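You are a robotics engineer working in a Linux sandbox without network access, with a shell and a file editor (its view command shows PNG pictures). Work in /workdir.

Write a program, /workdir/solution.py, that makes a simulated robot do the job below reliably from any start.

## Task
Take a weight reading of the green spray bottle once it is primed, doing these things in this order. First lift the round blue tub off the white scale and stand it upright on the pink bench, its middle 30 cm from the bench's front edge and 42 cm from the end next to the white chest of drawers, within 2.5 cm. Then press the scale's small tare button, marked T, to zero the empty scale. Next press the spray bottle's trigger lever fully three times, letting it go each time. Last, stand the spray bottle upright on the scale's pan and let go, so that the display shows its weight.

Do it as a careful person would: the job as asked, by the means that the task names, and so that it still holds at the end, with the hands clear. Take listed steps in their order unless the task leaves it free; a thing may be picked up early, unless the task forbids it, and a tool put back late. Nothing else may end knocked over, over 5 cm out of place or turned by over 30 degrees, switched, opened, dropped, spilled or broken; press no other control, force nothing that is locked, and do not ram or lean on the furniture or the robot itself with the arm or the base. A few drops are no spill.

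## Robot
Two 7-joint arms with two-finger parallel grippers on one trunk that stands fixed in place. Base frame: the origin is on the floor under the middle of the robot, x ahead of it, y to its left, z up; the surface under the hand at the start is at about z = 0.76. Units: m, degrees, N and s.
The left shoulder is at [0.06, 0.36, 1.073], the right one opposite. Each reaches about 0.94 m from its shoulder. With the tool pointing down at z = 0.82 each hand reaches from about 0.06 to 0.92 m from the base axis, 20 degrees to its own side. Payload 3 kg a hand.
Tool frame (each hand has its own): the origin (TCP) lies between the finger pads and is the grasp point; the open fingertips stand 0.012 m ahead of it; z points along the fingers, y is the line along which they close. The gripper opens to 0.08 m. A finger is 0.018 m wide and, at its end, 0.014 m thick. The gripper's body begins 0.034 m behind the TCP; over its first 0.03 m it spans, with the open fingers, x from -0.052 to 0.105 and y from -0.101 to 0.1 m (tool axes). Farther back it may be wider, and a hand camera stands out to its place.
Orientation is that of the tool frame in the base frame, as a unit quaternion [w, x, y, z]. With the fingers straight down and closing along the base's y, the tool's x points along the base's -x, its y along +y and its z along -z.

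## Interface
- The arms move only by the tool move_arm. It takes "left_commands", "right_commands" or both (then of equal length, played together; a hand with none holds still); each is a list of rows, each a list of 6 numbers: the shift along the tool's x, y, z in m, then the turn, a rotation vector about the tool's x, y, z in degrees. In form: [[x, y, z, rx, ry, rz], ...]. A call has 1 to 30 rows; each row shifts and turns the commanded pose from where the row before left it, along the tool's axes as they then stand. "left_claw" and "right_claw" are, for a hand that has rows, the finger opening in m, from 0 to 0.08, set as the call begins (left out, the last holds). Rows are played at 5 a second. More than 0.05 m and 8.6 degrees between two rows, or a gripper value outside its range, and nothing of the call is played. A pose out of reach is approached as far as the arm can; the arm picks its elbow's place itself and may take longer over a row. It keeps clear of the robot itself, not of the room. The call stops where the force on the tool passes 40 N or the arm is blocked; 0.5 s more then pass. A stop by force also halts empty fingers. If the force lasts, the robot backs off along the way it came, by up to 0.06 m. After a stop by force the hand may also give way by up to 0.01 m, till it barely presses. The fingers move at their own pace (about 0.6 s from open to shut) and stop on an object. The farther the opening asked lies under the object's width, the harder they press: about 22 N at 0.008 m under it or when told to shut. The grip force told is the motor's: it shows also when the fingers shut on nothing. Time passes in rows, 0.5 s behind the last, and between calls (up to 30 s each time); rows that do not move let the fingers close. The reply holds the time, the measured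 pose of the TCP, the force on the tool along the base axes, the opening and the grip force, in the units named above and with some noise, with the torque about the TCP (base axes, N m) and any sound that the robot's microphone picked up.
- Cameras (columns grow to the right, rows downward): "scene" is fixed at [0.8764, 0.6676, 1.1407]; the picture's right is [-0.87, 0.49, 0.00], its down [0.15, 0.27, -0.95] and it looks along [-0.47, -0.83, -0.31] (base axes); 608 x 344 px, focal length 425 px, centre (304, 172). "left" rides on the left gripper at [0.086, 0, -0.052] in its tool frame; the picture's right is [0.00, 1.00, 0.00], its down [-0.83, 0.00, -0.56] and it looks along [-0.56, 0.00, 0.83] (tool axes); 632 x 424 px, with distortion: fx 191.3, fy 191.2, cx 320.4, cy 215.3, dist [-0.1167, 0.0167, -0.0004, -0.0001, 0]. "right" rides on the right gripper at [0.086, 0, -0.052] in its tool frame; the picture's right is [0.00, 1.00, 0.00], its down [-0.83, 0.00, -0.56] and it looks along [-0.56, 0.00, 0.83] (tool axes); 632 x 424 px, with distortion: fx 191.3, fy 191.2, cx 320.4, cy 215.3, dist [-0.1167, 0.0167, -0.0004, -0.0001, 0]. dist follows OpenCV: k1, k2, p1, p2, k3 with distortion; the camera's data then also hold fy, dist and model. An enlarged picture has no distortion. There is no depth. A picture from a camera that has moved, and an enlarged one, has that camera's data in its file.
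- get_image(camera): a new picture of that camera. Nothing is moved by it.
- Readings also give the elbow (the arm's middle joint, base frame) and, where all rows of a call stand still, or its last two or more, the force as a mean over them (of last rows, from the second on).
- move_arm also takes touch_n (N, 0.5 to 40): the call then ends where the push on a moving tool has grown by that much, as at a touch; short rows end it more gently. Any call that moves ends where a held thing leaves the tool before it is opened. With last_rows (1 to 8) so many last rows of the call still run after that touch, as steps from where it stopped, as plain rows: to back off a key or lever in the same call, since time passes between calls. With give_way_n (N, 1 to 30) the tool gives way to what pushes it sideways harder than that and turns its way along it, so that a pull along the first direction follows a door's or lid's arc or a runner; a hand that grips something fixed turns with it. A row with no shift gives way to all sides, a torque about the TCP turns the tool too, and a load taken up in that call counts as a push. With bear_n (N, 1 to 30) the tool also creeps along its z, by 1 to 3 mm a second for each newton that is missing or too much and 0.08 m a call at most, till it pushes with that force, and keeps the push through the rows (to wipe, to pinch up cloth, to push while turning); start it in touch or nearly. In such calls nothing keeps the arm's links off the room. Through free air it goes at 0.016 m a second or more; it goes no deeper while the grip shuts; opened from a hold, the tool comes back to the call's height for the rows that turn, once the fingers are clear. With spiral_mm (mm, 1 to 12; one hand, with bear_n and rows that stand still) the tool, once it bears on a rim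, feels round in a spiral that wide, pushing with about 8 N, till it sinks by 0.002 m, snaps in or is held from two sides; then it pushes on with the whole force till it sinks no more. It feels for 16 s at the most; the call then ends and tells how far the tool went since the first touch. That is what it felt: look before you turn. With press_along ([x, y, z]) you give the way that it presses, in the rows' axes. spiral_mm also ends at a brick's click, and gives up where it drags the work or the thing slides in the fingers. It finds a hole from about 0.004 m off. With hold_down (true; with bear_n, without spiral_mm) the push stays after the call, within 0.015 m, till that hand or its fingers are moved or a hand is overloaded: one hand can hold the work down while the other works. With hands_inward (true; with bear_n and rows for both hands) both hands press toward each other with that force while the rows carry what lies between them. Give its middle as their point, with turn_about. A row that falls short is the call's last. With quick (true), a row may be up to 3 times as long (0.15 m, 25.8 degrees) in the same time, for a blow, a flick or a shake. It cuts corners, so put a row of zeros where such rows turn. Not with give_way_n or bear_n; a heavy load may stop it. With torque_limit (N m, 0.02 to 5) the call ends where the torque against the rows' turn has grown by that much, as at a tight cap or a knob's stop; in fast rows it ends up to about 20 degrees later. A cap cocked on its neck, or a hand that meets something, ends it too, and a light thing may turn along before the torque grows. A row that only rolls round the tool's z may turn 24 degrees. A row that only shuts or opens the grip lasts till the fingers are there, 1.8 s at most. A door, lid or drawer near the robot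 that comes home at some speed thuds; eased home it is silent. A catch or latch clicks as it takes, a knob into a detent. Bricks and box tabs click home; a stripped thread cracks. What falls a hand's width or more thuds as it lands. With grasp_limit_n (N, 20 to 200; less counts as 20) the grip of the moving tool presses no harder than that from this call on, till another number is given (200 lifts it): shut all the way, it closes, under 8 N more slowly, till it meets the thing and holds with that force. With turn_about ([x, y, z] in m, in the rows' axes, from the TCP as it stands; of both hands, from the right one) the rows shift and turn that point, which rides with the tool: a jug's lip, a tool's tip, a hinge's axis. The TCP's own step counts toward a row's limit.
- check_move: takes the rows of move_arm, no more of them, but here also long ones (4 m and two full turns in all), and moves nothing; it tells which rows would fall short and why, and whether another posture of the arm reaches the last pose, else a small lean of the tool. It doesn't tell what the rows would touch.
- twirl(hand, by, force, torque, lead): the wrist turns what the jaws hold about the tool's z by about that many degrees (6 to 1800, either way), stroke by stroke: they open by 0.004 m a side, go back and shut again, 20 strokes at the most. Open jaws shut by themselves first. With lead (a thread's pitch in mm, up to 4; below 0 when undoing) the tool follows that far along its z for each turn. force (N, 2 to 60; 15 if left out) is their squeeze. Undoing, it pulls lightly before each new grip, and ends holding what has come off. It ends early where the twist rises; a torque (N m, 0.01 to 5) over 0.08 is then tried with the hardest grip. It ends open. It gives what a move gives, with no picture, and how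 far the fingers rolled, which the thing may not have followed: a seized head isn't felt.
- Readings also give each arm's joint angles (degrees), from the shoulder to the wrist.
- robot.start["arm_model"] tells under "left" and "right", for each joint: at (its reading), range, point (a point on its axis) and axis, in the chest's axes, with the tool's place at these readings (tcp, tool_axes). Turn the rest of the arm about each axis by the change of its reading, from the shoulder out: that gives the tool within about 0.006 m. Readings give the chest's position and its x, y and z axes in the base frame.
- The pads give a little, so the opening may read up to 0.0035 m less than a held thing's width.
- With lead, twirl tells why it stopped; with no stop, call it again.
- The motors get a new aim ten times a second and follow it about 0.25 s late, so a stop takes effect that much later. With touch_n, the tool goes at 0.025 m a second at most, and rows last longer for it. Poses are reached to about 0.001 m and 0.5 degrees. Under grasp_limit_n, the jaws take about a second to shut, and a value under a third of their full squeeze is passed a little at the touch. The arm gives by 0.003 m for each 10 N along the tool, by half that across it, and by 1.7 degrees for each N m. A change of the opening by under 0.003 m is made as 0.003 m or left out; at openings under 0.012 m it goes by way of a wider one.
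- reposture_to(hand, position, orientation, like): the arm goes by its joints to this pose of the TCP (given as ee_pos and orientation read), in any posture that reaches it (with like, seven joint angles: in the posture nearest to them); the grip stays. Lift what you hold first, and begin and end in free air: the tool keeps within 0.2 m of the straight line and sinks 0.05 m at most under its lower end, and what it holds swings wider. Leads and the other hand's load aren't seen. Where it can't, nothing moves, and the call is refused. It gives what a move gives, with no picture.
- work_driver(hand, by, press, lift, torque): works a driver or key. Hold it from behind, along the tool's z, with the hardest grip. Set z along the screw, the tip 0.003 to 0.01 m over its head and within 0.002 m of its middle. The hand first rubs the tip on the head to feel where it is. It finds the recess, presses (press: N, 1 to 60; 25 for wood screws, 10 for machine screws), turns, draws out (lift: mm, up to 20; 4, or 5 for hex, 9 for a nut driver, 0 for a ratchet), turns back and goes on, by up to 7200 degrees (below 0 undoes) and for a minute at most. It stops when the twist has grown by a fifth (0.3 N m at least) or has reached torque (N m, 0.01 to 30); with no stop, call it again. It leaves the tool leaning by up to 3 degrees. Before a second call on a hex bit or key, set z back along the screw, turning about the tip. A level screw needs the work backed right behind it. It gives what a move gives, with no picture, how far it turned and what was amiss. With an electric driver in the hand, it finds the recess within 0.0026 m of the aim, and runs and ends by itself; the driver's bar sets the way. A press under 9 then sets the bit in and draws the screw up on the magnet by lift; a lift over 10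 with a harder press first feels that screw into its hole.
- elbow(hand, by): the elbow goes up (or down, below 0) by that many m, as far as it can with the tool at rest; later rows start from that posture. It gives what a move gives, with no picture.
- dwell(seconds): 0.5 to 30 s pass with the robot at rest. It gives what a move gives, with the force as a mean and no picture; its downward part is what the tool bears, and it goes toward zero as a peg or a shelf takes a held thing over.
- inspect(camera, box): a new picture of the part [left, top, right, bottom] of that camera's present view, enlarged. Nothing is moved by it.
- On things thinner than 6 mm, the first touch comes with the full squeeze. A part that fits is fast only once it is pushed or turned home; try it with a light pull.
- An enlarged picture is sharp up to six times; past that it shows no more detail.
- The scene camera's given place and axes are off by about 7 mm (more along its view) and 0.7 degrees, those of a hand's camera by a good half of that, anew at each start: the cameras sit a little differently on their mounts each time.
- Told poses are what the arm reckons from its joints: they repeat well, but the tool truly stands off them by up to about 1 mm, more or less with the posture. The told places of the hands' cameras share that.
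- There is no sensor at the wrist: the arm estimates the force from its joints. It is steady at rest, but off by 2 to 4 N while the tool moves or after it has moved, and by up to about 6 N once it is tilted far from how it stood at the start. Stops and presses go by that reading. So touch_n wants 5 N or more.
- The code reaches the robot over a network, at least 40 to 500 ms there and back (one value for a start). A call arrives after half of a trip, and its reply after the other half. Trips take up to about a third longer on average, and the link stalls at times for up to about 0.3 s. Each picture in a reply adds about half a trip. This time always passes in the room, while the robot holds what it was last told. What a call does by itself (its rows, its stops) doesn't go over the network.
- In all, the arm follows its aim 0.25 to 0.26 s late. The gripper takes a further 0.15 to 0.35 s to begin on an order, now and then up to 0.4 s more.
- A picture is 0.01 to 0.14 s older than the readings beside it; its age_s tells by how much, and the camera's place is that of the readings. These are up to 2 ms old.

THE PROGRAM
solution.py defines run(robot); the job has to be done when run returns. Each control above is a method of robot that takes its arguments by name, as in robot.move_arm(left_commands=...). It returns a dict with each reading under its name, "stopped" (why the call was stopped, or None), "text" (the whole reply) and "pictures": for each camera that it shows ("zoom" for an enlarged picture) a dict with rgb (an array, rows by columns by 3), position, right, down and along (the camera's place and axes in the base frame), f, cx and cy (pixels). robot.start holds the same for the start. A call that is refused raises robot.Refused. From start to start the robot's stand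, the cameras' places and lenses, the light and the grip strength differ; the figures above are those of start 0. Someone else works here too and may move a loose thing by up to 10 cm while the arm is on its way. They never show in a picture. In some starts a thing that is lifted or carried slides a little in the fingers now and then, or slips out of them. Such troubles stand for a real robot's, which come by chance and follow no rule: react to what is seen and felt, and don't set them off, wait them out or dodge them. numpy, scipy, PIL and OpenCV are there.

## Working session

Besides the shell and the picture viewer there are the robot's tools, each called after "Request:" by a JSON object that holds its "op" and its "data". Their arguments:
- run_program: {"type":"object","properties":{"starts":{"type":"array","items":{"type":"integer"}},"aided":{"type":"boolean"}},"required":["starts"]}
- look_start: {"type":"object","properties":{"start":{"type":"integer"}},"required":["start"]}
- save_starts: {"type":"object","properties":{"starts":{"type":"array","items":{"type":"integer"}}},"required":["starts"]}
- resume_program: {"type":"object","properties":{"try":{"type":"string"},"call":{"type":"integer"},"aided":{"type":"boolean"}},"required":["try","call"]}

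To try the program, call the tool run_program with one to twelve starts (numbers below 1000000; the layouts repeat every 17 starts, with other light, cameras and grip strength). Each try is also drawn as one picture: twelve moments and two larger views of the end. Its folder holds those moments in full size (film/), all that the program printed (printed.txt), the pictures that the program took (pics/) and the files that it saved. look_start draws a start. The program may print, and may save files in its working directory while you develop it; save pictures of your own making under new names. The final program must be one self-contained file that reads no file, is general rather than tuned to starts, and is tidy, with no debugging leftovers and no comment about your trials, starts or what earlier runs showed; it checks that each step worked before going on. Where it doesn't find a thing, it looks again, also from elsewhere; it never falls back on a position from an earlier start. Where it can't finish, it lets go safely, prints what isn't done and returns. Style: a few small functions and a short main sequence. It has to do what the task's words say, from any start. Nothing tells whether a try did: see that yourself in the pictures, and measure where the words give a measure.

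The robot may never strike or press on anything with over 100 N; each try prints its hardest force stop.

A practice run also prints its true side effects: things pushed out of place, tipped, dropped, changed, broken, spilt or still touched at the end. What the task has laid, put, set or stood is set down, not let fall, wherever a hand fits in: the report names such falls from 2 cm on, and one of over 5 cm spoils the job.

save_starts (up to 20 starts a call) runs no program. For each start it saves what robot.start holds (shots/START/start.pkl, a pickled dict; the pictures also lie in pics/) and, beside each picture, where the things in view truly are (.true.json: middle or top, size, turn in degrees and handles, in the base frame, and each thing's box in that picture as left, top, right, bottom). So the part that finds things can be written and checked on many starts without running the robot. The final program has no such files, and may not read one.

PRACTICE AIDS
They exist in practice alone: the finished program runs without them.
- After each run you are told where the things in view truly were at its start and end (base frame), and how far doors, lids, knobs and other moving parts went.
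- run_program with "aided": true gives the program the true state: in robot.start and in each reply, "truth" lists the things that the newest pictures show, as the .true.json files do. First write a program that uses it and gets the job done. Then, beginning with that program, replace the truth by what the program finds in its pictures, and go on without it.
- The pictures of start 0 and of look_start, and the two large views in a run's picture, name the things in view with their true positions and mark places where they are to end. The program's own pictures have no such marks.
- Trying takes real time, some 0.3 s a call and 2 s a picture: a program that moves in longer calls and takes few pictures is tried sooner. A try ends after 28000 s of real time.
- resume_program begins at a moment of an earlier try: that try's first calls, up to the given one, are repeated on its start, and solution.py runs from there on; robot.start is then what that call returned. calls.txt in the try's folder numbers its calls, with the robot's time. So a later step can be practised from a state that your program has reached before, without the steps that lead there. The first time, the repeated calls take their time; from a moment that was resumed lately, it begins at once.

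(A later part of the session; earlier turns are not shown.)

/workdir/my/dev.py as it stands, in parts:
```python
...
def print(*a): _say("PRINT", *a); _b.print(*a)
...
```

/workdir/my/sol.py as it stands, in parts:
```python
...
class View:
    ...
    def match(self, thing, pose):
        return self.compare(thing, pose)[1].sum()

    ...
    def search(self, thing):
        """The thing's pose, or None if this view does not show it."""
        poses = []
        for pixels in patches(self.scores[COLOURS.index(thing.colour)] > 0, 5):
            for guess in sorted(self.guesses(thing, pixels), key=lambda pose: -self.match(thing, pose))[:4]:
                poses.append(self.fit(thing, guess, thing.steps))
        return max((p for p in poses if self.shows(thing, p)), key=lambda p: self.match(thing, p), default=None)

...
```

```bash
cd /workdir && cut -c1-170 runs/018_start5/log.txt
```

```text
STEP survey
1 move t 3.6 [0.5712, 0.3634, 1.0925] claw None w 0.08 0.1 F [0.3, 0.6, 1.4] q [0, -7, 0, 124, 0, 63, 0] 
3 move t 6.1 [0.4498, 0.1196, 1.1202] claw None w 0.08 0.0 F [-0.9, -0.1, -0.5] q [12, -7, 15, 116, 10, 88, 25] 
   5 search bench's corner [0.1781 0.2683 0.76   0.25  ] err [-1.9 -1.7  0.   0.2] q 0.94
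   6 search scale [0.5806 0.1589 0.76   0.    ] err [ 2.6 -1.1  0.   0. ] q 0.90
   7 search spray bottle [  0.5228  -0.0019   0.76   270.    ] err [ 2.8 -2.2  0.   0. ] q 0.82
8 move t 12.1 [0.4501, 0.1199, 1.1204] claw None w 0.08 0.0 F [-0.1, -0.3, 0.0] q [12, -7, 15, 116, 10, 88, 25] 
9 move t 13.0 [0.4501, 0.1199, 1.1204] claw 0.08 w 0.08 0.1 F [-0.1, -0.3, 0.0] q [12, -7, 15, 116, 10, 88, 25] 
STEP move_tub
   10 search tub [0.5899 0.1615 0.76   0.    ] err [ 11.9   1.5 -18.    0. ] q 0.95
11 move t 15.1 [0.51, 0.159, 1.0614] claw None w 0.08 0.0 F [0.6, -0.6, 2.4] q [9, -15, 16, 141, -3, 41, 28] 
   12 track tub [0.5824 0.159  0.775  0.    ] err [ 4.4 -1.  -3.   0. ] q 0.96
13 move t 17.7 [0.5667, 0.1588, 0.856] claw None w 0.08 0.0 F [-1.0, 1.0, 1.9] q [10, 18, 9, 136, -33, 14, 49] 
   14 track tub [0.5794 0.16   0.7795 0.    ] err [ 1.4 -0.   1.5  0. ] q 0.94
15 move t 18.9 [0.5638, 0.1611, 0.861] claw None w 0.08 0.1 F [1.7, 1.3, 1.2] q [9, 17, 10, 137, -32, 14, 49] 
   16 track tub [0.5794 0.16   0.7795 0.    ] err [ 1.4 -0.   1.5  0. ] q 0.95
17 move t 22.6 [0.5792, 0.159, 0.8018] claw None w 0.08 0.1 F [-0.4, 0.2, 3.0] q [14, 27, 3, 131, -39, 9, 54] 
   18 track tub [0.5824 0.1595 0.777  0.    ] err [ 4.4 -0.5 -1.   0. ] q 0.95
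19 move t 24.7 [0.5791, 0.159, 0.8017] claw 0.0 w 0.0717 22.0 F [0.5, -0.6, 1.9] q [14, 28, 3, 131, -38, 9, 54] 
20 move t 25.8 [0.579, 0.159, 0.8154] claw None w 0.0717 21.7 F [1.2, -0.2, -1.0] q [12, 25, 5, 132, -37, 11, 52] 
    TRUE hair mask tub [0.578, 0.16, 0.799] -> [0.578, 0.159, 0.813] yaw 90.0 tilt 0
   21 track tub [0.5799 0.1585 0.7925 0.    ] err [ 1.9 -0.5  0.5  0. ] q 0.93
22 move t 29.7 [0.3772, 0.1602, 0.8148] claw None w 0.0717 21.9 F [2.0, 0.6, 0.0] q [45, 10, -23, 157, -80, 2, 102] 
    TRUE hair mask tub [0.578, 0.159, 0.813] -> [0.376, 0.161, 0.812] yaw 90.0 tilt 0
   23 track tub [0.3806 0.16   0.7895 0.    ] err [ 4.6 -1.  -1.5  0. ] q 0.96
24 move t 31.2 [0.3741, 0.1597, 0.7985] claw None w 0.0717 21.5 F [0.5, 0.8, -1.1] q [47, 14, -24, 153, -93, 0, 116] 
    TRUE hair mask tub [0.376, 0.161, 0.812] -> [0.373, 0.16, 0.797] yaw 90.0 tilt 0
   25 track tub [0.3711 0.159  0.779  0.    ] err [-1.9 -1.   3.   0. ] q 0.93
26 move t 36.5 [0.382, -0.1491, 0.7966] claw None w 0.0717 22.4 F [-1.4, 6.5, 10.0] q [51, 33, 6, 118, -38, 26, 91] 
    TRUE hair mask tub [0.373, 0.16, 0.797] -> [0.38, -0.149, 0.781] yaw 89.0 tilt 0
   27 track tub [ 0.3886 -0.1499  0.7525  0.    ] err [ 8.6 -0.9 -7.5  0. ] q 0.90
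28 move t 38.6 [0.4439, -0.1501, 0.8137] claw None w 0.0717 22.2 F [0.2, 1.3, 0.2] q [46, 35, 8, 111, -35, 29, 82] 
    TRUE hair mask tub [0.38, -0.149, 0.781] -> [0.442, -0.15, 0.798] yaw 89.0 tilt 0
   29 track tub [ 0.4489 -0.1509  0.771   0.    ] err [ 6.9 -0.9 -6.   0. ] q 0.91
30 move t 40.4 [0.4747, -0.149, 0.8179] claw None w 0.0717 22.3 F [0.0, 0.6, 1.5] q [43, 37, 9, 108, -35, 30, 79] 
    TRUE hair mask tub [0.442, -0.15, 0.798] -> [0.473, -0.149, 0.802] yaw 89.0 tilt 0
   31 track tub [ 0.4804 -0.1494  0.7745  0.    ] err [ 7.4 -0.4 -6.5  0. ] q 0.92
32 move t 44.3 [0.475, -0.1502, 0.7966] claw None w 0.0717 21.9 F [-0.8, 0.1, 2.3] q [44, 40, 8, 107, -36, 29, 80] stopped in row 14 (left hand): the force on the tool ch
33 move t 45.6 [0.475, -0.1502, 0.7966] claw 0.08 w 0.08 0.0 F [-0.8, 0.2, 2.3] q [44, 40, 8, 106, -36, 29, 80] 
34 move t 46.7 [0.465, -0.148, 0.8405] claw None w 0.08 0.0 F [0.3, 2.0, -0.7] q [43, 34, 10, 110, -33, 32, 78] 
    TRUE hair mask tub [0.473, -0.149, 0.802] -> [0.473, -0.15, 0.781] yaw 89.0 tilt 0
   35 track tub [ 0.4754 -0.1509  0.76    0.    ] err [ 2.4 -0.9  0.   0. ] q 0.98
36 move t 48.0 [0.4599, -0.1517, 0.841] claw None w 0.08 0.0 F [0.9, 1.4, 1.6] q [44, 33, 10, 110, -34, 32, 80] 
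   37 track tub [ 0.4754 -0.1504  0.76    0.    ] err [ 2.4 -0.4  0.   0. ] q 0.98
38 move t 51.2 [0.4026, -0.1514, 1.0501] claw None w 0.08 0.1 F [1.0, 1.5, 1.0] q [42, 9, 17, 113, -20, 52, 71] 
39 move t 52.1 [0.4027, -0.1514, 1.05] claw 0.08 w 0.08 0.1 F [0.9, 1.3, 1.1] q [42, 9, 17, 113, -20, 52, 71] 
STEP tare
   40 search scale NONE true [0.578 0.16  0.76  0.   ]
41 move t 56.8 [0.4506, 0.1196, 1.1208] claw None w 0.08 0.1 F [-1.7, 0.1, 1.9] q [25, -6, 3, 116, 9, 88, 25] 
   42 search scale [0.5822 0.159  0.76   0.    ] err [ 4.2 -1.   0.   0. ] q 0.90
   43 search spray bottle [  0.5231  -0.0018   0.76   269.625 ] err [ 3.1 -2.1  0.  -0.4] q 0.82
44 move t 62.2 [0.4508, 0.1198, 1.121] claw 0.0 w 0.0 17.4 F [-1.4, 0.3, 1.0] q [25, -6, 3, 116, 9, 88, 26] 
45 move t 65.0 [0.4563, 0.1541, 1.0561] claw None w 0.0 17.6 F [-0.2, -0.6, 2.2] q [31, -21, -6, 146, 8, 46, -47] 
   46 track tare button [0.4732 0.104  0.781  0.    ] err [-0.8 -1.   0.   0. ] q 0.92
47 move t 67.4 [0.469, 0.1149, 0.8513] claw None w 0.0 17.2 F [-0.8, 0.9, 1.9] q [34, 11, -1, 147, 29, 14, -61] 
   48 track tare button [0.4747 0.1052 0.781  0.    ] err [0.7 0.2 0.  0. ] q 0.98
49 move t 69.1 [0.4763, 0.1042, 0.8025] claw None w 0.0 17.1 F [-0.1, 1.0, 2.1] q [31, 20, 4, 142, 35, 9, -66] 
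50 move t 72.5 [0.4747, 0.1032, 0.7936] claw None w 0.0 17.0 F [0.3, 1.0, 5.6] q [30, 22, 6, 142, 36, 8, -67] stopped in row 13 (left hand): the force on the tool changed
51 move t 76.0 [0.4538, 0.1523, 1.0496] claw None w 0.0 17.0 F [1.7, 0.4, 1.0] q [29, -20, -4, 146, 9, 46, -47] 
52 move t 77.7 [0.4538, 0.1524, 1.0496] claw 0.08 w 0.08 0.1 F [0.3, -0.3, 0.3] q [29, -20, -4, 146, 9, 46, -46] 
STEP prime
   53 search spray bottle [  0.5202   0.       0.76   270.75  ] err [ 0.2 -0.3  0.   0.8] q 0.83
54 move t 80.2 [0.4391, 0.0506, 1.179] claw None w 0.08 0.0 F [0.5, -0.2, 1.8] q [33, -13, 6, 117, 1, 76, -37] 
55 move t 81.0 [0.4405, 0.0498, 1.1798] claw None w 0.08 0.0 F [-0.8, 1.0, 0.2] q [33, -13, 6, 117, 1, 76, -37] 
56 repo t 84.5 [0.4404, 0.05, 1.1805] claw None w 0.08 0.1 F [3.5, 1.8, 1.6] q [56, -27, -3, 150, -108, 58, -54] 
   57 track spray bottle [  0.5197  -0.0005   0.76   270.375 ] err [-0.3 -0.8  0.   0.4] q 0.75
58 move t 87.4 [0.4092, -0.0156, 0.9328] claw None w 0.08 0.0 F [0.9, 0.1, 2.0] q [60, 14, 7, 144, -110, 79, -21] 
   59 track spray bottle [  0.5197   0.       0.76   271.5   ] err [-0.3 -0.3  0.   1.5] q 0.90
60 move t 89.1 [0.4708, -0.0161, 0.9283] claw None w 0.08 0.1 F [0.1, -0.4, 2.2] q [58, 18, 1, 138, -116, 74, -21] 
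   61 track spray bottle [  0.5202  -0.0005   0.76   270.    ] err [ 0.2 -0.8  0.   0. ] q 0.89
62 move t 92.3 [0.5198, -0.0156, 0.924] claw None w 0.08 0.0 F [0.7, 2.3, 1.8] q [55, 22, -2, 133, -122, 70, -21] 
   63 track spray bottle [  0.5202  -0.0005   0.76   270.    ] err [ 0.2 -0.8  0.   0. ] q 0.66
64 move t 94.0 [0.5207, -0.0148, 0.9239] claw 0.064 w 0.064 0.1 F [0.3, 1.5, 1.3] q [55, 22, -2, 133, -123, 69, -20] 
65 move t 95.5 [0.5204, -0.0144, 0.924] claw 0.0605 w 0.0618 5.5 F [0.5, 0.6, 1.2] q [55, 22, -2, 133, -123, 70, -21] 
66 move t 97.7 [0.5202, -0.0086, 0.9247] claw 0.046 w 0.0509 21.1 F [1.4, -0.3, 0.8] q [55, 21, -2, 134, -123, 70, -22]  heard: click
67 move t 99.8 [0.5202, -0.0085, 0.9245] claw 0.08 w 0.08 0.0 F [1.9, 0.5, 0.7] q [55, 21, -2, 134, -123, 70, -22] 
   68 track spray bottle [  0.5197   0.       0.76   270.375 ] err [ 0.7 -1.3  0.   0.4] q 0.64
69 move t 101.2 [0.5193, -0.0147, 0.9234] claw None w 0.08 0.1 F [0.2, 2.9, 1.3] q [55, 22, -2, 133, -122, 70, -21] 
   70 track spray bottle [  0.5197   0.       0.76   270.    ] err [ 0.7 -1.3  0.   0. ] q 0.65
71 move t 103.0 [0.5196, -0.0146, 0.9247] claw 0.064 w 0.064 0.1 F [0.2, 2.4, 0.7] q [55, 22, -2, 133, -122, 70, -21] 
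72 move t 104.5 [0.5205, -0.0137, 0.9242] claw 0.0605 w 0.0618 6.6 F [-0.2, 2.9, 2.8] q [55, 22, -2, 133, -122, 70, -21] 
73 move t 106.1 [0.5192, -0.0081, 0.9229] claw 0.046 w 0.0509 21.6 F [1.6, 0.6, 0.5] q [55, 21, -2, 134, -123, 71, -22]  heard: click
74 move t 107.4 [0.5193, -0.0082, 0.9233] claw 0.08 w 0.0797 0.2 F [1.0, 0.9, 2.3] q [55, 21, -2, 134, -123, 70, -22] 
    TRUE water spray bottle [0.519, -0.007, 0.873] -> [0.518, 0.002, 0.873] yaw 87.0 tilt 0
   75 track spray bottle [  0.5182   0.0095   0.76   267.75  ] err [-0.2 -0.8  0.   0.8] q 0.67
76 move t 108.7 [0.5179, -0.0047, 0.9242] claw None w 0.0797 0.1 F [0.7, 0.0, -0.3] q [54, 20, -3, 136, -126, 69, -19] 
   77 track spray bottle [  0.5182   0.0095   0.76   267.375 ] err [-0.2 -0.8  0.   0.4] q 0.66
78 move t 110.5 [0.5178, -0.0049, 0.9242] claw 0.064 w 0.0637 0.1 F [0.4, -0.1, -0.3] q [54, 20, -2, 136, -126, 69, -19] 
79 move t 111.9 [0.5173, -0.0044, 0.9242] claw 0.0605 w 0.0621 7.2 F [0.4, 2.6, 0.1] q [54, 20, -3, 136, -127, 69, -19] 
80 move t 113.6 [0.5175, 0.0013, 0.9236] claw 0.046 w 0.0506 20.9 F [0.9, 1.7, 2.7] q [54, 20, -3, 137, -127, 69, -21]  heard: click
81 move t 114.9 [0.5176, 0.0012, 0.9236] claw 0.08 w 0.08 0.1 F [-0.1, 0.7, 2.2] q [54, 20, -3, 137, -127, 69, -20] 
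    TRUE water spray bottle [0.518, 0.002, 0.873] -> [0.518, -0.002, 0.873] yaw 87.0 tilt 1
   82 track spray bottle [  0.5187   0.0055   0.76   267.75  ] err [ 0.3 -0.8  0.   0.8] q 0.68
83 move t 116.6 [0.5185, -0.0091, 0.9241] claw None w 0.08 0.1 F [1.3, 3.0, 1.5] q [54, 20, -2, 135, -126, 69, -19] 
    TRUE water spray bottle [0.518, -0.002, 0.873] -> [0.518, -0.004, 0.873] yaw 87.0 tilt 0
   84 track spray bottle [  0.5187   0.0035   0.76   266.625 ] err [ 0.3 -0.8  0.  -0.4] q 0.64
85 move t 117.9 [0.5175, -0.0111, 0.9237] claw None w 0.08 0.0 F [2.3, 2.3, 1.3] q [54, 20, -2, 135, -127, 68, -19] 
   86 track spray bottle [  0.5187   0.003    0.76   267.    ] err [ 0.3 -1.3  0.   0. ] q 0.66
87 move t 119.1 [0.5175, -0.011, 0.9238] claw 0.08 w 0.08 0.0 F [2.2, 2.3, 1.4] q [54, 20, -2, 135, -127, 68, -19] 
88 move t 122.0 [0.4084, -0.0049, 0.934] claw None w 0.08 0.0 F [1.2, 2.1, 2.5] q [60, 12, 5, 148, -115, 76, -19] 
89 move t 124.1 [0.4073, -0.006, 1.1804] claw None w 0.08 0.0 F [0.4, 1.4, -0.1] q [60, -22, 2, 146, -104, 61, -54] 
90 move t 125.2 [0.44, 0.0502, 1.1794] claw None w 0.08 0.1 F [0.8, -0.3, 1.7] q [55, -28, -4, 151, -112, 54, -52] 
91 repo t 128.7 [0.4398, 0.0502, 1.1798] claw None w 0.08 0.0 F [0.4, 2.2, 0.5] q [43, -13, -3, 117, -1, 76, -36] 
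STEP weigh
   92 search scale [  0.5782   0.1603   0.76   360.375 ] err [0.2 0.3 0.  0.4] q 0.88
   93 search spray bottle [  0.519    0.0036   0.76   268.125 ] err [ 0.5 -0.7  0.   1.1] q 0.75
94 move t 133.7 [0.5192, 0.0037, 1.0616] claw None w 0.08 0.0 F [0.1, 0.8, 0.7] q [42, 6, -4, 112, 1, 62, -54] 
   95 track spray bottle [  0.5185   0.0041   0.76   266.625 ] err [ 0.  -0.2  0.  -0.4] q 0.68
96 move t 137.2 [0.5185, 0.0035, 1.0017] claw None w 0.08 0.0 F [0.3, -0.1, 1.4] q [41, 10, -3, 117, 0, 54, -56] 
   97 track spray bottle [  0.518    0.0046   0.76   265.125 ] err [-0.5  0.3  0.  -1.9] q 0.72
98 move t 139.9 [0.5182, 0.0053, 0.9619] claw None w 0.08 0.1 F [-1.4, 2.0, 3.5] q [40, 13, -3, 119, 1, 48, -57] 
   99 track spray bottle [  0.518    0.0051   0.76   265.125 ] err [-0.5  0.8  0.  -1.9] q 0.87
100 move t 141.9 [0.5182, 0.0049, 0.9621] claw 0.0 w 0.024 21.8 F [-1.7, 1.2, 3.1] q [40, 13, -3, 119, 1, 48, -57] 
101 move t 143.6 [0.5177, 0.005, 0.996] claw None w 0.024 21.7 F [0.3, 0.0, -5.2] q [40, 10, -3, 118, 0, 52, -57] 
102 move t 146.7 [0.5787, 0.1596, 0.9957] claw None w 0.024 22.0 F [-0.4, -0.6, -3.8] q [30, 6, -9, 122, 1, 51, -74] 
103 move t 149.5 [0.5794, 0.1601, 0.9798] claw None w 0.024 21.7 F [-1.2, 2.4, -2.8] q [30, 8, -8, 123, 1, 49, -75] stopped in row 10 (left hand): the force on the tool c
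104 move t 151.3 [0.5789, 0.1597, 0.9799] claw 0.08 w 0.0797 0.0 F [-1.2, 1.1, 1.5] q [30, 8, -8, 123, 1, 49, -74] 
105 move t 152.9 [0.5791, 0.1605, 1.0494] claw None w 0.0797 0.1 F [-0.5, 1.4, 1.4] q [29, 2, -8, 119, 0, 58, -74] 
106 move t 153.9 [0.579, 0.1604, 1.0494] claw 0.08 w 0.0797 0.1 F [-0.5, 1.0, 1.5] q [29, 2, -8, 119, 0, 58, -74] 
107 move t 155.6 [0.4407, 0.1003, 1.1703] claw None w 0.0797 0.1 F [-0.7, 2.3, 0.5] q [33, -18, 1, 123, 0, 75, -41] 
    TRUE water spray bottle [0.518, -0.004, 0.873] -> [0.579, 0.151, 0.89] yaw 85.0 tilt 0
   108 search scale NONE true [0.578 0.16  0.76  0.   ]
109 move t 160.0 [0.4502, 0.1197, 1.121] claw None w 0.0797 0.0 F [-0.3, -0.8, 2.4] q [24, -6, 3, 116, 10, 88, 26] 
   110 search scale [0.581  0.1594 0.76   0.375 ] err [ 3.  -0.6  0.   0.4] q 0.74
   111 search spray bottle [  0.5909   0.1597   0.76   270.75  ] err [ 11.2   0.5 -18.    5.8] q 0.88
112 move t 165.0 [0.4501, 0.1196, 1.1208] claw None w 0.0797 0.0 F [-0.5, -0.7, 1.8] q [25, -6, 3, 116, 10, 88, 25] 
113 move t 165.9 [0.4501, 0.1196, 1.1208] claw 0.08 w 0.0797 0.1 F [-0.5, -0.7, 1.8] q [25, -6, 3, 116, 10, 88, 25] 
PRINT Done.
```

View /workdir/runs/018_start5/film.png

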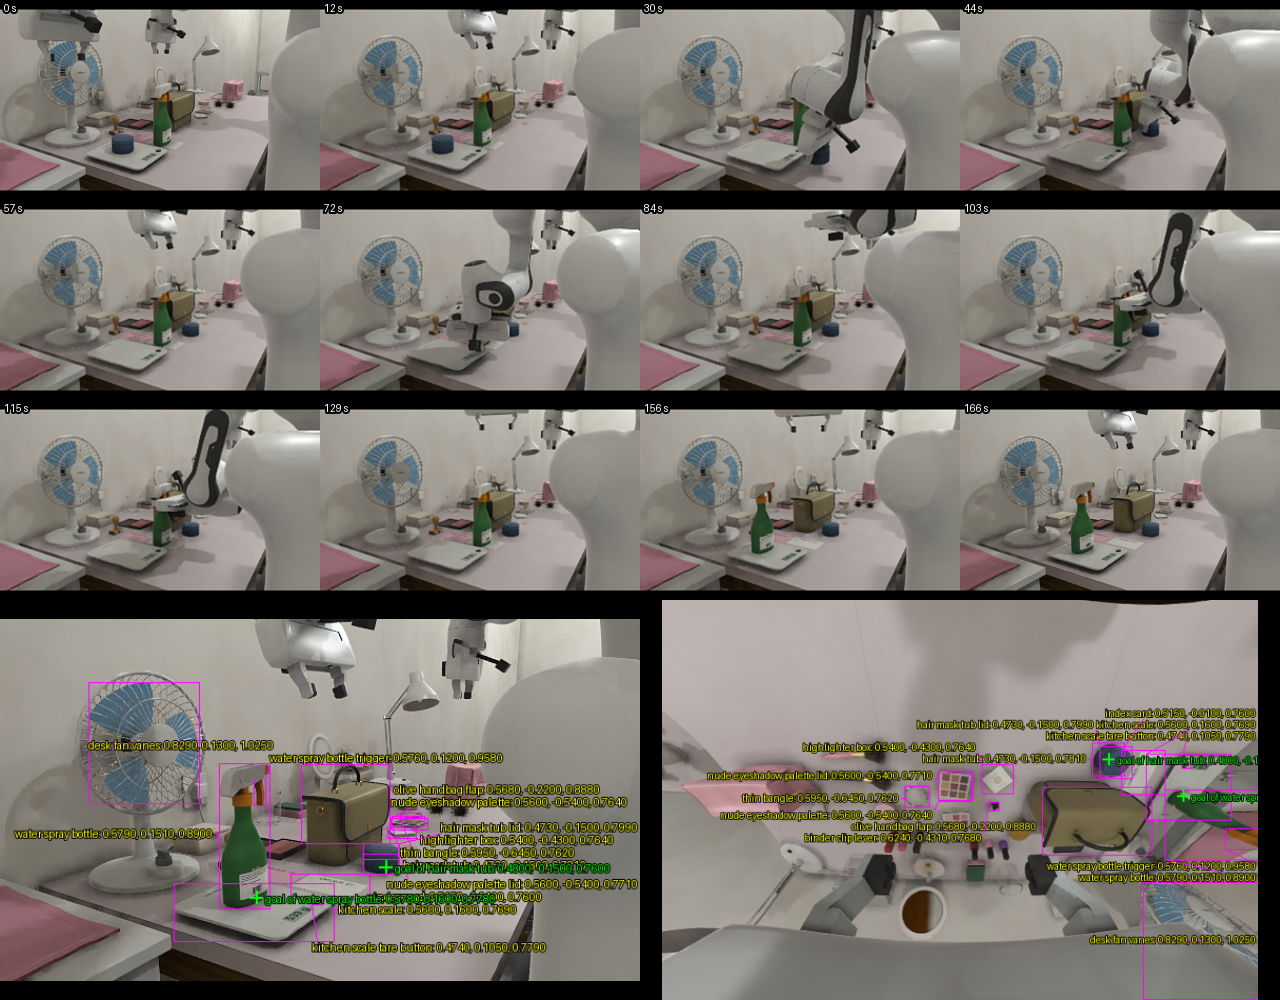

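```bash
cd /workdir && cat > my/summ.py <<'E'
import sys,re,glob,ast
import numpy as np
for d in sorted(sum([glob.glob('runs/'+a+'*') for a in sys.argv[1:]],[])):
    try: L=open(d+'/log.txt').read().splitlines()
    except Exception as e: print(d,e); continue
    print('==',d)
    step='';errs={}
    for l in L:
        if l.startswith('STEP'): step=l[5:]
        elif l.startswith('PRINT'):
            if 'Done.' not in l: print('  ',l[:200])
        elif 'NONE' in l: errs.setdefault('none',[]).append(l.split()[0]+':'+l.split()[2][:3]+('T' if 'track' in l else ''))
        elif 'TRUE' in l:
            m=re.match(r'\s*TRUE (.*?) (\[.*?\]) -> (\[.*?\]) yaw (\S+) tilt (\S+)',l)
            n=m[1];a=np.array(eval(m[2]));b=np.array(eval(m[3]));dist=np.linalg.norm(a-b)
            exp=(step=='move_tub' and 'tub' in n) or (step=='weigh' and 'bottle' in n and dist>.1) or (step=='prime' and 'bottle' in n and dist<.02)
            if not exp or float(m[5])>4: print('  ',step,l.strip())
        elif ' err ' in l:
            m=re.match(r'\s*(\d+) (\w+) (.*?) \[.*err \[(.*?)\] q (\S+)',l)
            e=np.abs(np.array([float(x) for x in m[4].split()]))
            k=m[2][0]+m[3].split()[-1][:3]
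            errs[k]=np.fmax(errs.get(k,e*0),e)
        else:
            m=re.search(r' F (\[.*?\])',l)
            if m:
                f=np.linalg.norm(eval(m[1]))
                if f>9 or ('stopped' in l and 'as much as' not in l) or 'thud' in l: print('  ',step,re.sub(r' q \[.*?\]','',l)[:190])
    print('  ',' '.join(f"{k}{np.round(v).astype(int).tolist() if k!='none' else v}".replace(' ','').replace("'",'') for k,v in errs.items() if k=='none' or not np.isnan(v).any()))
E
python3 my/summ.py 018
```

```text
== runs/018_start5
   move_tub 26 move t 36.5 [0.382, -0.1491, 0.7966] claw None w 0.0717 22.4 F [-1.4, 6.5, 10.0] 
   scor[2,2,0,0] ssca[4,1,0,0] sbot[11,2,18,6] stub[12,2,18,0] ttub[9,1,8,0] none[40:sca,108:sca] tbut[1,1,0,0] tbot[1,1,0,2]
```

Request:
{"op": "run_program", "data": {"starts": [0,1,2,3,4,6], "aided": true}}

```text
start 0: the program ran to its end; ended at 191 s after 121 calls; force stops 0; side effects: none; picture: runs/019_start0/film.png
truly, at the start (base frame, m): hair mask tub middle [0.628, 0.21, 0.799], turned 90.0 degrees; packing bench top [0.75, -0.43, 0.76], turned 90.0 degrees; kitchen scale tare button middle [0.524, 0.155, 0.779], slid to -0.0 (shut 0.0, open 0.002); water spray bottle trigger middle [0.57, 0.011, 0.941], turned to -0.0 degrees (shut 0.0, open 20.0); water spray bottle middle [0.57, 0.042, 0.873], turned 90.0 degrees; kitchen scale pan top [0.628, 0.21, 0.778], turned -90.0 degrees; olive handbag flap middle [0.618, -0.17, 0.888], turned to -0.0 degrees (shut 0.0, open 150.0); olive handbag middle [0.64, -0.17, 0.83], turned -90.0 degrees; hair mask tub lid middle [0.628, 0.21, 0.817], turned 90.0 degrees; hand cream pot lid middle [0.745, -0.3, 0.796], turned -90.0 degrees; kitchen scale middle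 [0.61, 0.21, 0.769], turned -90.0 degrees; hand cream pot middle [0.745, -0.3, 0.779], turned -90.0 degrees; ink pad middle [0.805, -0.09, 0.768], turned -90.0 degrees; nail polish bottle cap middle [0.825, -0.334, 0.797], turned -90.0 degrees; binder clip lever middle [0.674, -0.381, 0.768], turned to -0.0 degrees (shut 0.0, open 41.0); nail polish bottle cap middle [0.819, -0.382, 0.797], turned -90.0 degrees
truly, at the end (base frame, m): hair mask tub middle [0.525, -0.097, 0.781], turned 90.0 degrees; packing bench top [0.75, -0.43, 0.76], turned 90.0 degrees; kitchen scale tare button middle [0.524, 0.155, 0.779], slid to -0.0 (shut 0.0, open 0.002); water spray bottle trigger middle [0.63, 0.17, 0.958], turned to -0.0 degrees (shut 0.0, open 20.0); water spray bottle middle [0.632, 0.201, 0.89], turned 87.0 degrees; kitchen scale pan top [0.628, 0.21, 0.778], turned -90.0 degrees; index card middle [0.565, 0.04, 0.76], turned -180.0 degrees; hair mask tub lid middle [0.525, -0.097, 0.799], turned 90.0 degrees; kitchen scale middle [0.61, 0.21, 0.769], turned -90.0 degrees; nude eyeshadow palette lid middle [0.61, -0.49, 0.771], turned to -0.0 degrees (shut 0.0, open 120.0); nude eyeshadow palette middle [0.61, -0.49, 0.764], turned -98.0 degrees; makeup brush middle [0.52, -0.74, 0.776], turned 94.0 degrees; olive handbag flap middle [0.618, -0.17, 0.888], turned to -0.0 degrees (shut 0.0, open 150.0); highlighter box middle [0.59, -0.38, 0.764], turned -48.0 degrees; makeup brush middle [0.585, -0.74, 0.776], turned 87.0 degrees; thin bangle middle [0.645, -0.595, 0.762], turned 120.0 degrees
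truly, parts that move: kitchen scale tare button slides from 0 (shut) to 2 (open) mm: -0 at the start, -0 to 1.5 on the way, -0 at the end; water spray bottle trigger turns from 0 (shut) to 20 (open) degrees: -0 at the start, -0 to 20 on the way, -0 at the end; olive handbag flap turns from 0 (shut) to 150 (open) degrees: -0 at the start, -0 to -0 on the way, -0 at the end; binder clip lever turns from 0 (shut) to 41 (open) degrees: -0 at the start, -0 to -0 on the way, -0 at the end; desk fan vanes turns from 0 (shut) to 180 (open) degrees: -0 at the start, -0 to -0 on the way, -0 at the end; nude eyeshadow palette lid turns from 0 (shut) to 120 (open) degrees: -0 at the start, -0 to -0 on the way, -0 at the end; desk fan speed dial turns from 0 (shut) to 120 (open) degrees: 0 at the start, 0 to 0 on the way, 0 at the end
Done.

start 1: the program ran to its end; ended at 183 s after 121 calls; force stops 0; side effects: none; picture: runs/019_start1/film.png
truly, at the start (base frame, m): hair mask tub middle [0.628, 0.11, 0.799], turned 90.0 degrees; packing bench top [0.75, -0.53, 0.76], turned 90.0 degrees; kitchen scale tare button middle [0.524, 0.055, 0.779], slid to -0.0 (shut 0.0, open 0.002); water spray bottle trigger middle [0.57, -0.089, 0.941], turned to -0.0 degrees (shut 0.0, open 20.0); water spray bottle middle [0.57, -0.058, 0.873], turned 90.0 degrees; kitchen scale pan top [0.628, 0.11, 0.778], turned -90.0 degrees; olive handbag flap middle [0.618, -0.27, 0.888], turned to -0.0 degrees (shut 0.0, open 150.0); olive handbag middle [0.64, -0.27, 0.83], turned -90.0 degrees; hair mask tub lid middle [0.628, 0.11, 0.817], turned 90.0 degrees; kitchen scale middle [0.61, 0.11, 0.769], turned -90.0 degrees; desk fan vanes middle [0.879, 0.08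, 1.025], turned to -0.0 degrees (shut 0.0, open 180.0); index card middle [0.565, -0.06, 0.76], turned -180.0 degrees; hand cream pot lid middle [0.745, -0.4, 0.796], turned -90.0 degrees; highlighter box middle [0.59, -0.48, 0.764], turned -48.0 degrees; hand cream pot middle [0.745, -0.4, 0.779], turned -90.0 degrees; binder clip lever middle [0.674, -0.481, 0.768], turned to -0.0 degrees (shut 0.0, open 41.0)
truly, at the end (base frame, m): hair mask tub middle [0.529, -0.201, 0.781], turned 90.0 degrees; packing bench top [0.75, -0.53, 0.76], turned 90.0 degrees; kitchen scale tare button middle [0.524, 0.055, 0.779], slid to -0.0 (shut 0.0, open 0.002); water spray bottle trigger middle [0.627, 0.073, 0.958], turned to -0.0 degrees (shut 0.0, open 20.0); water spray bottle middle [0.628, 0.104, 0.89], turned 87.0 degrees; kitchen scale pan top [0.628, 0.11, 0.778], turned -90.0 degrees; olive handbag flap middle [0.618, -0.27, 0.888], turned to -0.0 degrees (shut 0.0, open 150.0); highlighter box middle [0.59, -0.48, 0.764], turned -48.0 degrees; nude eyeshadow palette lid middle [0.61, -0.59, 0.771], turned to -0.0 degrees (shut 0.0, open 120.0); nude eyeshadow palette middle [0.61, -0.59, 0.764], turned -98.0 degrees; kitchen scale middle [0.61, 0.11, 0.769], turned -90.0 degrees; binder clip lever middle [0.674, -0.481, 0.768], turned to -0.0 degrees (shut 0.0, open 41.0); binder clip middle [0.675, -0.483, 0.764], turned -170.0 degrees; olive handbag middle [0.64, -0.27, 0.83], turned -90.0 degrees
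truly, parts that move: kitchen scale tare button slides from 0 (shut) to 2 (open) mm: -0 at the start, -0 to 1.4 on the way, -0 at the end; water spray bottle trigger turns from 0 (shut) to 20 (open) degrees: -0 at the start, -0 to 20 on the way, -0 at the end; olive handbag flap turns from 0 (shut) to 150 (open) degrees: -0 at the start, -0 to -0 on the way, -0 at the end; desk fan vanes turns from 0 (shut) to 180 (open) degrees: -0 at the start, -0 to -0 on the way, -0 at the end; binder clip lever turns from 0 (shut) to 41 (open) degrees: -0 at the start, -0 to -0 on the way, -0 at the end; nude eyeshadow palette lid turns from 0 (shut) to 120 (open) degrees: -0 at the start, -0 to -0 on the way, -0 at the end; desk fan speed dial turns from 0 (shut) to 120 (open) degrees: 0 at the start, 0 to 0 on the way, 0 at the end
Done.

start 2: the program ran to its end; ended at 182 s after 115 calls; force stops 0; side effects: none; picture: runs/019_start2/film.png
truly, at the start (base frame, m): hair mask tub middle [0.578, 0.16, 0.799], turned 90.0 degrees; packing bench top [0.7, -0.48, 0.76], turned 90.0 degrees; kitchen scale tare button middle [0.474, 0.105, 0.779], slid to -0.0 (shut 0.0, open 0.002); water spray bottle trigger middle [0.52, -0.039, 0.941], turned to -0.0 degrees (shut 0.0, open 20.0); water spray bottle middle [0.52, -0.009, 0.873], turned 90.0 degrees; kitchen scale pan top [0.578, 0.16, 0.778], turned -90.0 degrees; olive handbag flap middle [0.568, -0.22, 0.888], turned to -0.0 degrees (shut 0.0, open 150.0); desk fan vanes middle [0.829, 0.13, 1.025], turned to -0.0 degrees (shut 0.0, open 180.0); hair mask tub lid middle [0.578, 0.16, 0.817], turned 90.0 degrees; olive handbag middle [0.59, -0.22, 0.83], turned -90.0 degrees; kitchen scale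 middle [0.56, 0.16, 0.769], turned -90.0 degrees; desk fan speed dial middle [0.8, 0.134, 0.807], turned to 0.0 degrees (shut 0.0, open 120.0); desk fan middle [0.87, 0.124, 0.959], turned -98.0 degrees; index card middle [0.515, -0.01, 0.76], turned 180.0 degrees; index card middle [0.65, -0.01, 0.76], turned -180.0 degrees; ink pad middle [0.755, -0.14, 0.768], turned -90.0 degrees
truly, at the end (base frame, m): hair mask tub middle [0.479, -0.15, 0.781], turned 90.0 degrees; packing bench top [0.7, -0.48, 0.76], turned 90.0 degrees; kitchen scale tare button middle [0.474, 0.105, 0.779], slid to -0.0 (shut 0.0, open 0.002); water spray bottle trigger middle [0.578, 0.119, 0.958], turned to -0.0 degrees (shut 0.0, open 20.0); water spray bottle middle [0.58, 0.149, 0.89], turned 86.0 degrees; kitchen scale pan top [0.578, 0.16, 0.778], turned -90.0 degrees; kitchen scale middle [0.56, 0.16, 0.769], turned -90.0 degrees; nude eyeshadow palette lid middle [0.56, -0.54, 0.771], turned to -0.0 degrees (shut 0.0, open 120.0); nude eyeshadow palette middle [0.56, -0.54, 0.764], turned -98.0 degrees; highlighter box middle [0.54, -0.43, 0.764], turned -48.0 degrees; index card middle [0.515, -0.01, 0.76], turned -180.0 degrees; desk fan vanes middle [0.829, 0.13, 1.025], turned to -0.0 degrees (shut 0.0, open 180.0); olive handbag flap middle [0.568, -0.22, 0.888], turned to -0.0 degrees (shut 0.0, open 150.0); binder clip lever middle [0.624, -0.431, 0.768], turned to -0.0 degrees (shut 0.0, open 41.0); thin bangle middle [0.595, -0.645, 0.762], turned 120.0 degrees; hair mask tub lid middle [0.479, -0.15, 0.799], turned 90.0 degrees
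truly, parts that move: kitchen scale tare button slides from 0 (shut) to 2 (open) mm: -0 at the start, -0 to 1.5 on the way, -0 at the end; water spray bottle trigger turns from 0 (shut) to 20 (open) degrees: -0 at the start, -0 to 20 on the way, -0 at the end; olive handbag flap turns from 0 (shut) to 150 (open) degrees: -0 at the start, -0 to -0 on the way, -0 at the end; desk fan vanes turns from 0 (shut) to 180 (open) degrees: -0 at the start, -0 to -0 on the way, -0 at the end; desk fan speed dial turns from 0 (shut) to 120 (open) degrees: 0 at the start, 0 to 0 on the way, 0 at the end; nude eyeshadow palette lid turns from 0 (shut) to 120 (open) degrees: -0 at the start, -0 to -0 on the way, -0 at the end; binder clip lever turns from 0 (shut) to 41 (open) degrees: -0 at the start, -0 to -0 on the way, -0 at the end; rose eyeshadow palette lid turns from 0 (shut) to 120 (open) degrees: -0 at the start, -0 to -0 on the way, -0 at the end
Done.

start 3: the program ran to its end; ended at 171 s after 119 calls; force stops 0; side effects: none; picture: runs/019_start3/film.png
truly, at the start (base frame, m): hair mask tub middle [0.628, 0.21, 0.799], turned 90.0 degrees; packing bench top [0.75, -0.43, 0.76], turned 90.0 degrees; kitchen scale tare button middle [0.524, 0.155, 0.779], slid to -0.0 (shut 0.0, open 0.002); water spray bottle trigger middle [0.57, 0.011, 0.941], turned to -0.0 degrees (shut 0.0, open 20.0); water spray bottle middle [0.57, 0.042, 0.873], turned 90.0 degrees; kitchen scale pan top [0.628, 0.21, 0.778], turned -90.0 degrees; olive handbag flap middle [0.618, -0.17, 0.888], turned to -0.0 degrees (shut 0.0, open 150.0); hair mask tub lid middle [0.628, 0.21, 0.817], turned 90.0 degrees; olive handbag middle [0.64, -0.17, 0.83],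 turned -90.0 degrees; kitchen scale middle [0.61, 0.21, 0.769], turned -90.0 degrees; index card middle [0.565, 0.04, 0.76], turned -180.0 degrees; desk fan vanes middle [0.879, 0.18, 1.025], turned to -0.0 degrees (shut 0.0, open 180.0); index card middle [0.7, 0.04, 0.76], turned -180.0 degrees; ink pad middle [0.805, -0.09, 0.768], turned -90.0 degrees
truly, at the end (base frame, m): hair mask tub middle [0.525, -0.095, 0.781], turned 90.0 degrees; packing bench top [0.75, -0.43, 0.76], turned 90.0 degrees; kitchen scale tare button middle [0.524, 0.155, 0.779], slid to -0.0 (shut 0.0, open 0.002); water spray bottle trigger middle [0.632, 0.172, 0.958], turned to -0.0 degrees (shut 0.0, open 20.0); water spray bottle middle [0.633, 0.203, 0.89], turned 87.0 degrees; kitchen scale pan top [0.628, 0.21, 0.778], turned -90.0 degrees; index card middle [0.565, 0.04, 0.76], turned -180.0 degrees; hair mask tub lid middle [0.525, -0.095, 0.799], turned 90.0 degrees; kitchen scale middle [0.61, 0.21, 0.769], turned -90.0 degrees; nude eyeshadow palette lid middle [0.61, -0.49, 0.771], turned to -0.0 degrees (shut 0.0, open 120.0); nude eyeshadow palette middle [0.61, -0.49, 0.764], turned -98.0 degrees; makeup brush middle [0.52, -0.74, 0.776], turned 94.0 degrees; olive handbag flap middle [0.618, -0.17, 0.888], turned to -0.0 degrees (shut 0.0, open 150.0); highlighter box middle [0.59, -0.38, 0.764], turned -48.0 degrees; makeup brush middle [0.585, -0.74, 0.776], turned 87.0 degrees; thin bangle middle [0.645, -0.595, 0.762], turned 120.0 degrees
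truly, parts that move: kitchen scale tare button slides from 0 (shut) to 2 (open) mm: -0 at the start, -0 to 1.6 on the way, -0 at the end; water spray bottle trigger turns from 0 (shut) to 20 (open) degrees: -0 at the start, -0 to 20 on the way, -0 at the end; olive handbag flap turns from 0 (shut) to 150 (open) degrees: -0 at the start, -0 to -0 on the way, -0 at the end; desk fan vanes turns from 0 (shut) to 180 (open) degrees: -0 at the start, -0 to -0 on the way, -0 at the end; nude eyeshadow palette lid turns from 0 (shut) to 120 (open) degrees: -0 at the start, -0 to -0 on the way, -0 at the end; desk fan speed dial turns from 0 (shut) to 120 (open) degrees: 0 at the start, 0 to 0 on the way, 0 at the end; binder clip lever turns from 0 (shut) to 41 (open) degrees: -0 at the start, -0 to -0 on the way, -0 at the end
Done.

start 4: the program ran to its end; ended at 150 s after 115 calls; force stops 0; side effects: none; picture: runs/019_start4/film.png
truly, at the start (base frame, m): hair mask tub middle [0.628, 0.11, 0.799], turned 90.0 degrees; packing bench top [0.75, -0.53, 0.76], turned 90.0 degrees; kitchen scale tare button middle [0.524, 0.055, 0.779], slid to -0.0 (shut 0.0, open 0.002); water spray bottle trigger middle [0.57, -0.089, 0.941], turned to -0.0 degrees (shut 0.0, open 20.0); water spray bottle middle [0.57, -0.058, 0.873], turned 90.0 degrees; kitchen scale pan top [0.628, 0.11, 0.778], turned -90.0 degrees; olive handbag flap middle [0.618, -0.27, 0.888], turned to -0.0 degrees (shut 0.0, open 150.0); olive handbag middle [0.64, -0.27, 0.83], turned -90.0 degrees; hair mask tub lid middle [0.628, 0.11, 0.817], turned 90.0 degrees; kitchen scale middle [0.61, 0.11, 0.769], turned -90.0 degrees; hand cream pot lid middle [0.745, -0.4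, 0.796], turned -90.0 degrees; desk fan vanes middle [0.879, 0.08, 1.025], turned to -0.0 degrees (shut 0.0, open 180.0); highlighter box middle [0.59, -0.48, 0.764], turned -48.0 degrees; hand cream pot middle [0.745, -0.4, 0.779], turned -90.0 degrees; binder clip lever middle [0.674, -0.481, 0.768], turned to -0.0 degrees (shut 0.0, open 41.0); nail polish bottle cap middle [0.825, -0.434, 0.797], turned -90.0 degrees
truly, at the end (base frame, m): hair mask tub middle [0.528, -0.198, 0.781], turned 90.0 degrees; packing bench top [0.75, -0.53, 0.76], turned 90.0 degrees; kitchen scale tare button middle [0.524, 0.055, 0.779], slid to -0.0 (shut 0.0, open 0.002); water spray bottle trigger middle [0.629, 0.069, 0.958], turned to -0.0 degrees (shut 0.0, open 20.0); water spray bottle middle [0.63, 0.1, 0.89], turned 88.0 degrees; kitchen scale pan top [0.628, 0.11, 0.778], turned -90.0 degrees; kitchen scale middle [0.61, 0.11, 0.769], turned -90.0 degrees; olive handbag flap middle [0.618, -0.27, 0.888], turned to -0.0 degrees (shut 0.0, open 150.0); highlighter box middle [0.59, -0.48, 0.764], turned -48.0 degrees; nude eyeshadow palette lid middle [0.61, -0.59, 0.771], turned to -0.0 degrees (shut 0.0, open 120.0); nude eyeshadow palette middle [0.61, -0.59, 0.764], turned -98.0 degrees; index card middle [0.565, -0.06, 0.76], turned -180.0 degrees; binder clip lever middle [0.674, -0.481, 0.768], turned to -0.0 degrees (shut 0.0, open 41.0); desk fan vanes middle [0.879, 0.08, 1.025], turned to -0.0 degrees (shut 0.0, open 180.0)
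truly, parts that move: kitchen scale tare button slides from 0 (shut) to 2 (open) mm: -0 at the start, -0 to 1.7 on the way, -0 at the end; water spray bottle trigger turns from 0 (shut) to 20 (open) degrees: -0 at the start, -0 to 20 on the way, -0 at the end; olive handbag flap turns from 0 (shut) to 150 (open) degrees: -0 at the start, -0 to -0 on the way, -0 at the end; desk fan vanes turns from 0 (shut) to 180 (open) degrees: -0 at the start, -0 to -0 on the way, -0 at the end; binder clip lever turns from 0 (shut) to 41 (open) degrees: -0 at the start, -0 to -0 on the way, -0 at the end; nude eyeshadow palette lid turns from 0 (shut) to 120 (open) degrees: -0 at the start, -0 to -0 on the way, -0 at the end; desk fan speed dial turns from 0 (shut) to 120 (open) degrees: 0 at the start, 0 to 0 on the way, 0 at the end
Done.

start 6: the program ran to its end; ended at 177 s after 123 calls; force stops 0; side effects: none; picture: runs/019_start6/film.png
truly, at the start (base frame, m): hair mask tub middle [0.628, 0.21, 0.799], turned 90.0 degrees; packing bench top [0.75, -0.43, 0.76], turned 90.0 degrees; kitchen scale tare button middle [0.524, 0.155, 0.779], slid to -0.0 (shut 0.0, open 0.002); water spray bottle trigger middle [0.57, 0.011, 0.941], turned to -0.0 degrees (shut 0.0, open 20.0); water spray bottle middle [0.57, 0.042, 0.873], turned 90.0 degrees; kitchen scale pan top [0.628, 0.21, 0.778], turned -90.0 degrees; olive handbag flap middle [0.618, -0.17, 0.888], turned to -0.0 degrees (shut 0.0, open 150.0); olive handbag middle [0.64, -0.17, 0.83], turned -90.0 degrees; hand cream pot lid middle [0.745, -0.3, 0.796], turned -90.0 degrees; hair mask tub lid middle [0.628, 0.21, 0.817], turned 90.0 degrees; hand cream pot middle [0.745, -0.3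, 0.779], turned -90.0 degrees; ink pad middle [0.805, -0.09, 0.768], turned -90.0 degrees; nail polish bottle cap middle [0.825, -0.334, 0.797], turned -90.0 degrees; kitchen scale middle [0.61, 0.21, 0.769], turned -90.0 degrees; binder clip lever middle [0.674, -0.381, 0.768], turned to -0.0 degrees (shut 0.0, open 41.0); highlighter box middle [0.59, -0.38, 0.764], turned -48.0 degrees
truly, at the end (base frame, m): hair mask tub middle [0.523, -0.097, 0.781], turned 90.0 degrees; packing bench top [0.75, -0.43, 0.76], turned 90.0 degrees; kitchen scale tare button middle [0.524, 0.155, 0.779], slid to -0.0 (shut 0.0, open 0.002); water spray bottle trigger middle [0.628, 0.171, 0.958], turned to -0.0 degrees (shut 0.0, open 20.0); water spray bottle middle [0.628, 0.201, 0.89], turned 88.0 degrees; kitchen scale pan top [0.628, 0.21, 0.778], turned -90.0 degrees; index card middle [0.565, 0.04, 0.76], turned -180.0 degrees; hair mask tub lid middle [0.523, -0.097, 0.799], turned 90.0 degrees; kitchen scale middle [0.61, 0.21, 0.769], turned -90.0 degrees; nude eyeshadow palette lid middle [0.61, -0.49, 0.771], turned to -0.0 degrees (shut 0.0, open 120.0); nude eyeshadow palette middle [0.61, -0.49, 0.764], turned -98.0 degrees; makeup brush middle [0.52, -0.74, 0.776], turned 94.0 degrees; olive handbag flap middle [0.618, -0.17, 0.888], turned to -0.0 degrees (shut 0.0, open 150.0); highlighter box middle [0.59, -0.38, 0.764], turned -48.0 degrees; makeup brush middle [0.585, -0.74, 0.776], turned 87.0 degrees; thin bangle middle [0.645, -0.595, 0.762], turned 120.0 degrees
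truly, parts that move: kitchen scale tare button slides from 0 (shut) to 2 (open) mm: -0 at the start, -0 to 1.6 on the way, -0 at the end; water spray bottle trigger turns from 0 (shut) to 20 (open) degrees: -0 at the start, -0 to 20 on the way, -0 at the end; olive handbag flap turns from 0 (shut) to 150 (open) degrees: -0 at the start, -0 to -0 on the way, -0 at the end; binder clip lever turns from 0 (shut) to 41 (open) degrees: -0 at the start, -0 to -0 on the way, -0 at the end; desk fan vanes turns from 0 (shut) to 180 (open) degrees: -0 at the start, -0 to -0 on the way, -0 at the end; nude eyeshadow palette lid turns from 0 (shut) to 120 (open) degrees: -0 at the start, -0 to -0 on the way, -0 at the end; desk fan speed dial turns from 0 (shut) to 120 (open) degrees: 0 at the start, 0 to 0 on the way, 0 at the end
Done.
```

```bash
cd /workdir && python3 my/summ.py 019
```

```text
== runs/019_start0
   scor[0,2,0,0] ssca[6,2,0,0] none[7:spr,38:sca,41:spr,96:sca,99:spr,116:sca] sbot[16,3,18,8] stub[14,0,18,0] ttub[4,1,4,0] tbut[2,2,0,0] tbot[4,2,0,5]
== runs/019_start1
   scor[4,0,0,0] ssca[2,4,0,0] none[7:spr,40:sca,43:spr,114:sca,117:spr] sbot[11,5,18,2] stub[8,1,18,0] ttub[3,1,3,0] tbut[2,3,0,0] tbot[4,2,0,2]
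== runs/019_start2
   scor[2,3,0,0] ssca[4,1,0,0] sbot[12,4,18,6] stub[11,2,18,0] ttub[4,1,4,0] none[38:sca,110:sca] tbut[1,2,0,0] tbot[3,3,0,2]
== runs/019_start3
   scor[1,5,0,0] ssca[6,1,0,0] none[7:spr,38:sca,41:spr,94:sca,97:spr,114:sca] sbot[18,5,18,6] stub[14,0,18,0] ttub[7,2,4,0] tbut[2,1,0,0] tbot[2,1,0,4]
== runs/019_start4
   prime 81 move t 99.3 [0.5666, -0.0682, 0.9243] claw 0.0605 w 0.0622 6.4 F [1.8, -1.5, -2.5] stopped in row 1 (left hand): the held thing left the tool; the commanded pose is now the measured one
   scor[2,1,0,0] ssca[4,2,0,0] none[7:spr,38:sca,41:spr,110:sca] sbot[16,3,18,2] stub[11,5,18,0] ttub[3,1,2,0] tbut[1,1,0,0] tbot[2,2,0,4]
== runs/019_start6
   scor[4,2,0,1] ssca[3,4,0,0] none[7:spr,42:sca,45:spr,98:sca,101:spr,118:sca] sbot[13,7,18,9] stub[11,5,18,0] ttub[8,2,6,0] tbut[1,3,0,0] tbot[1,3,0,2]
```

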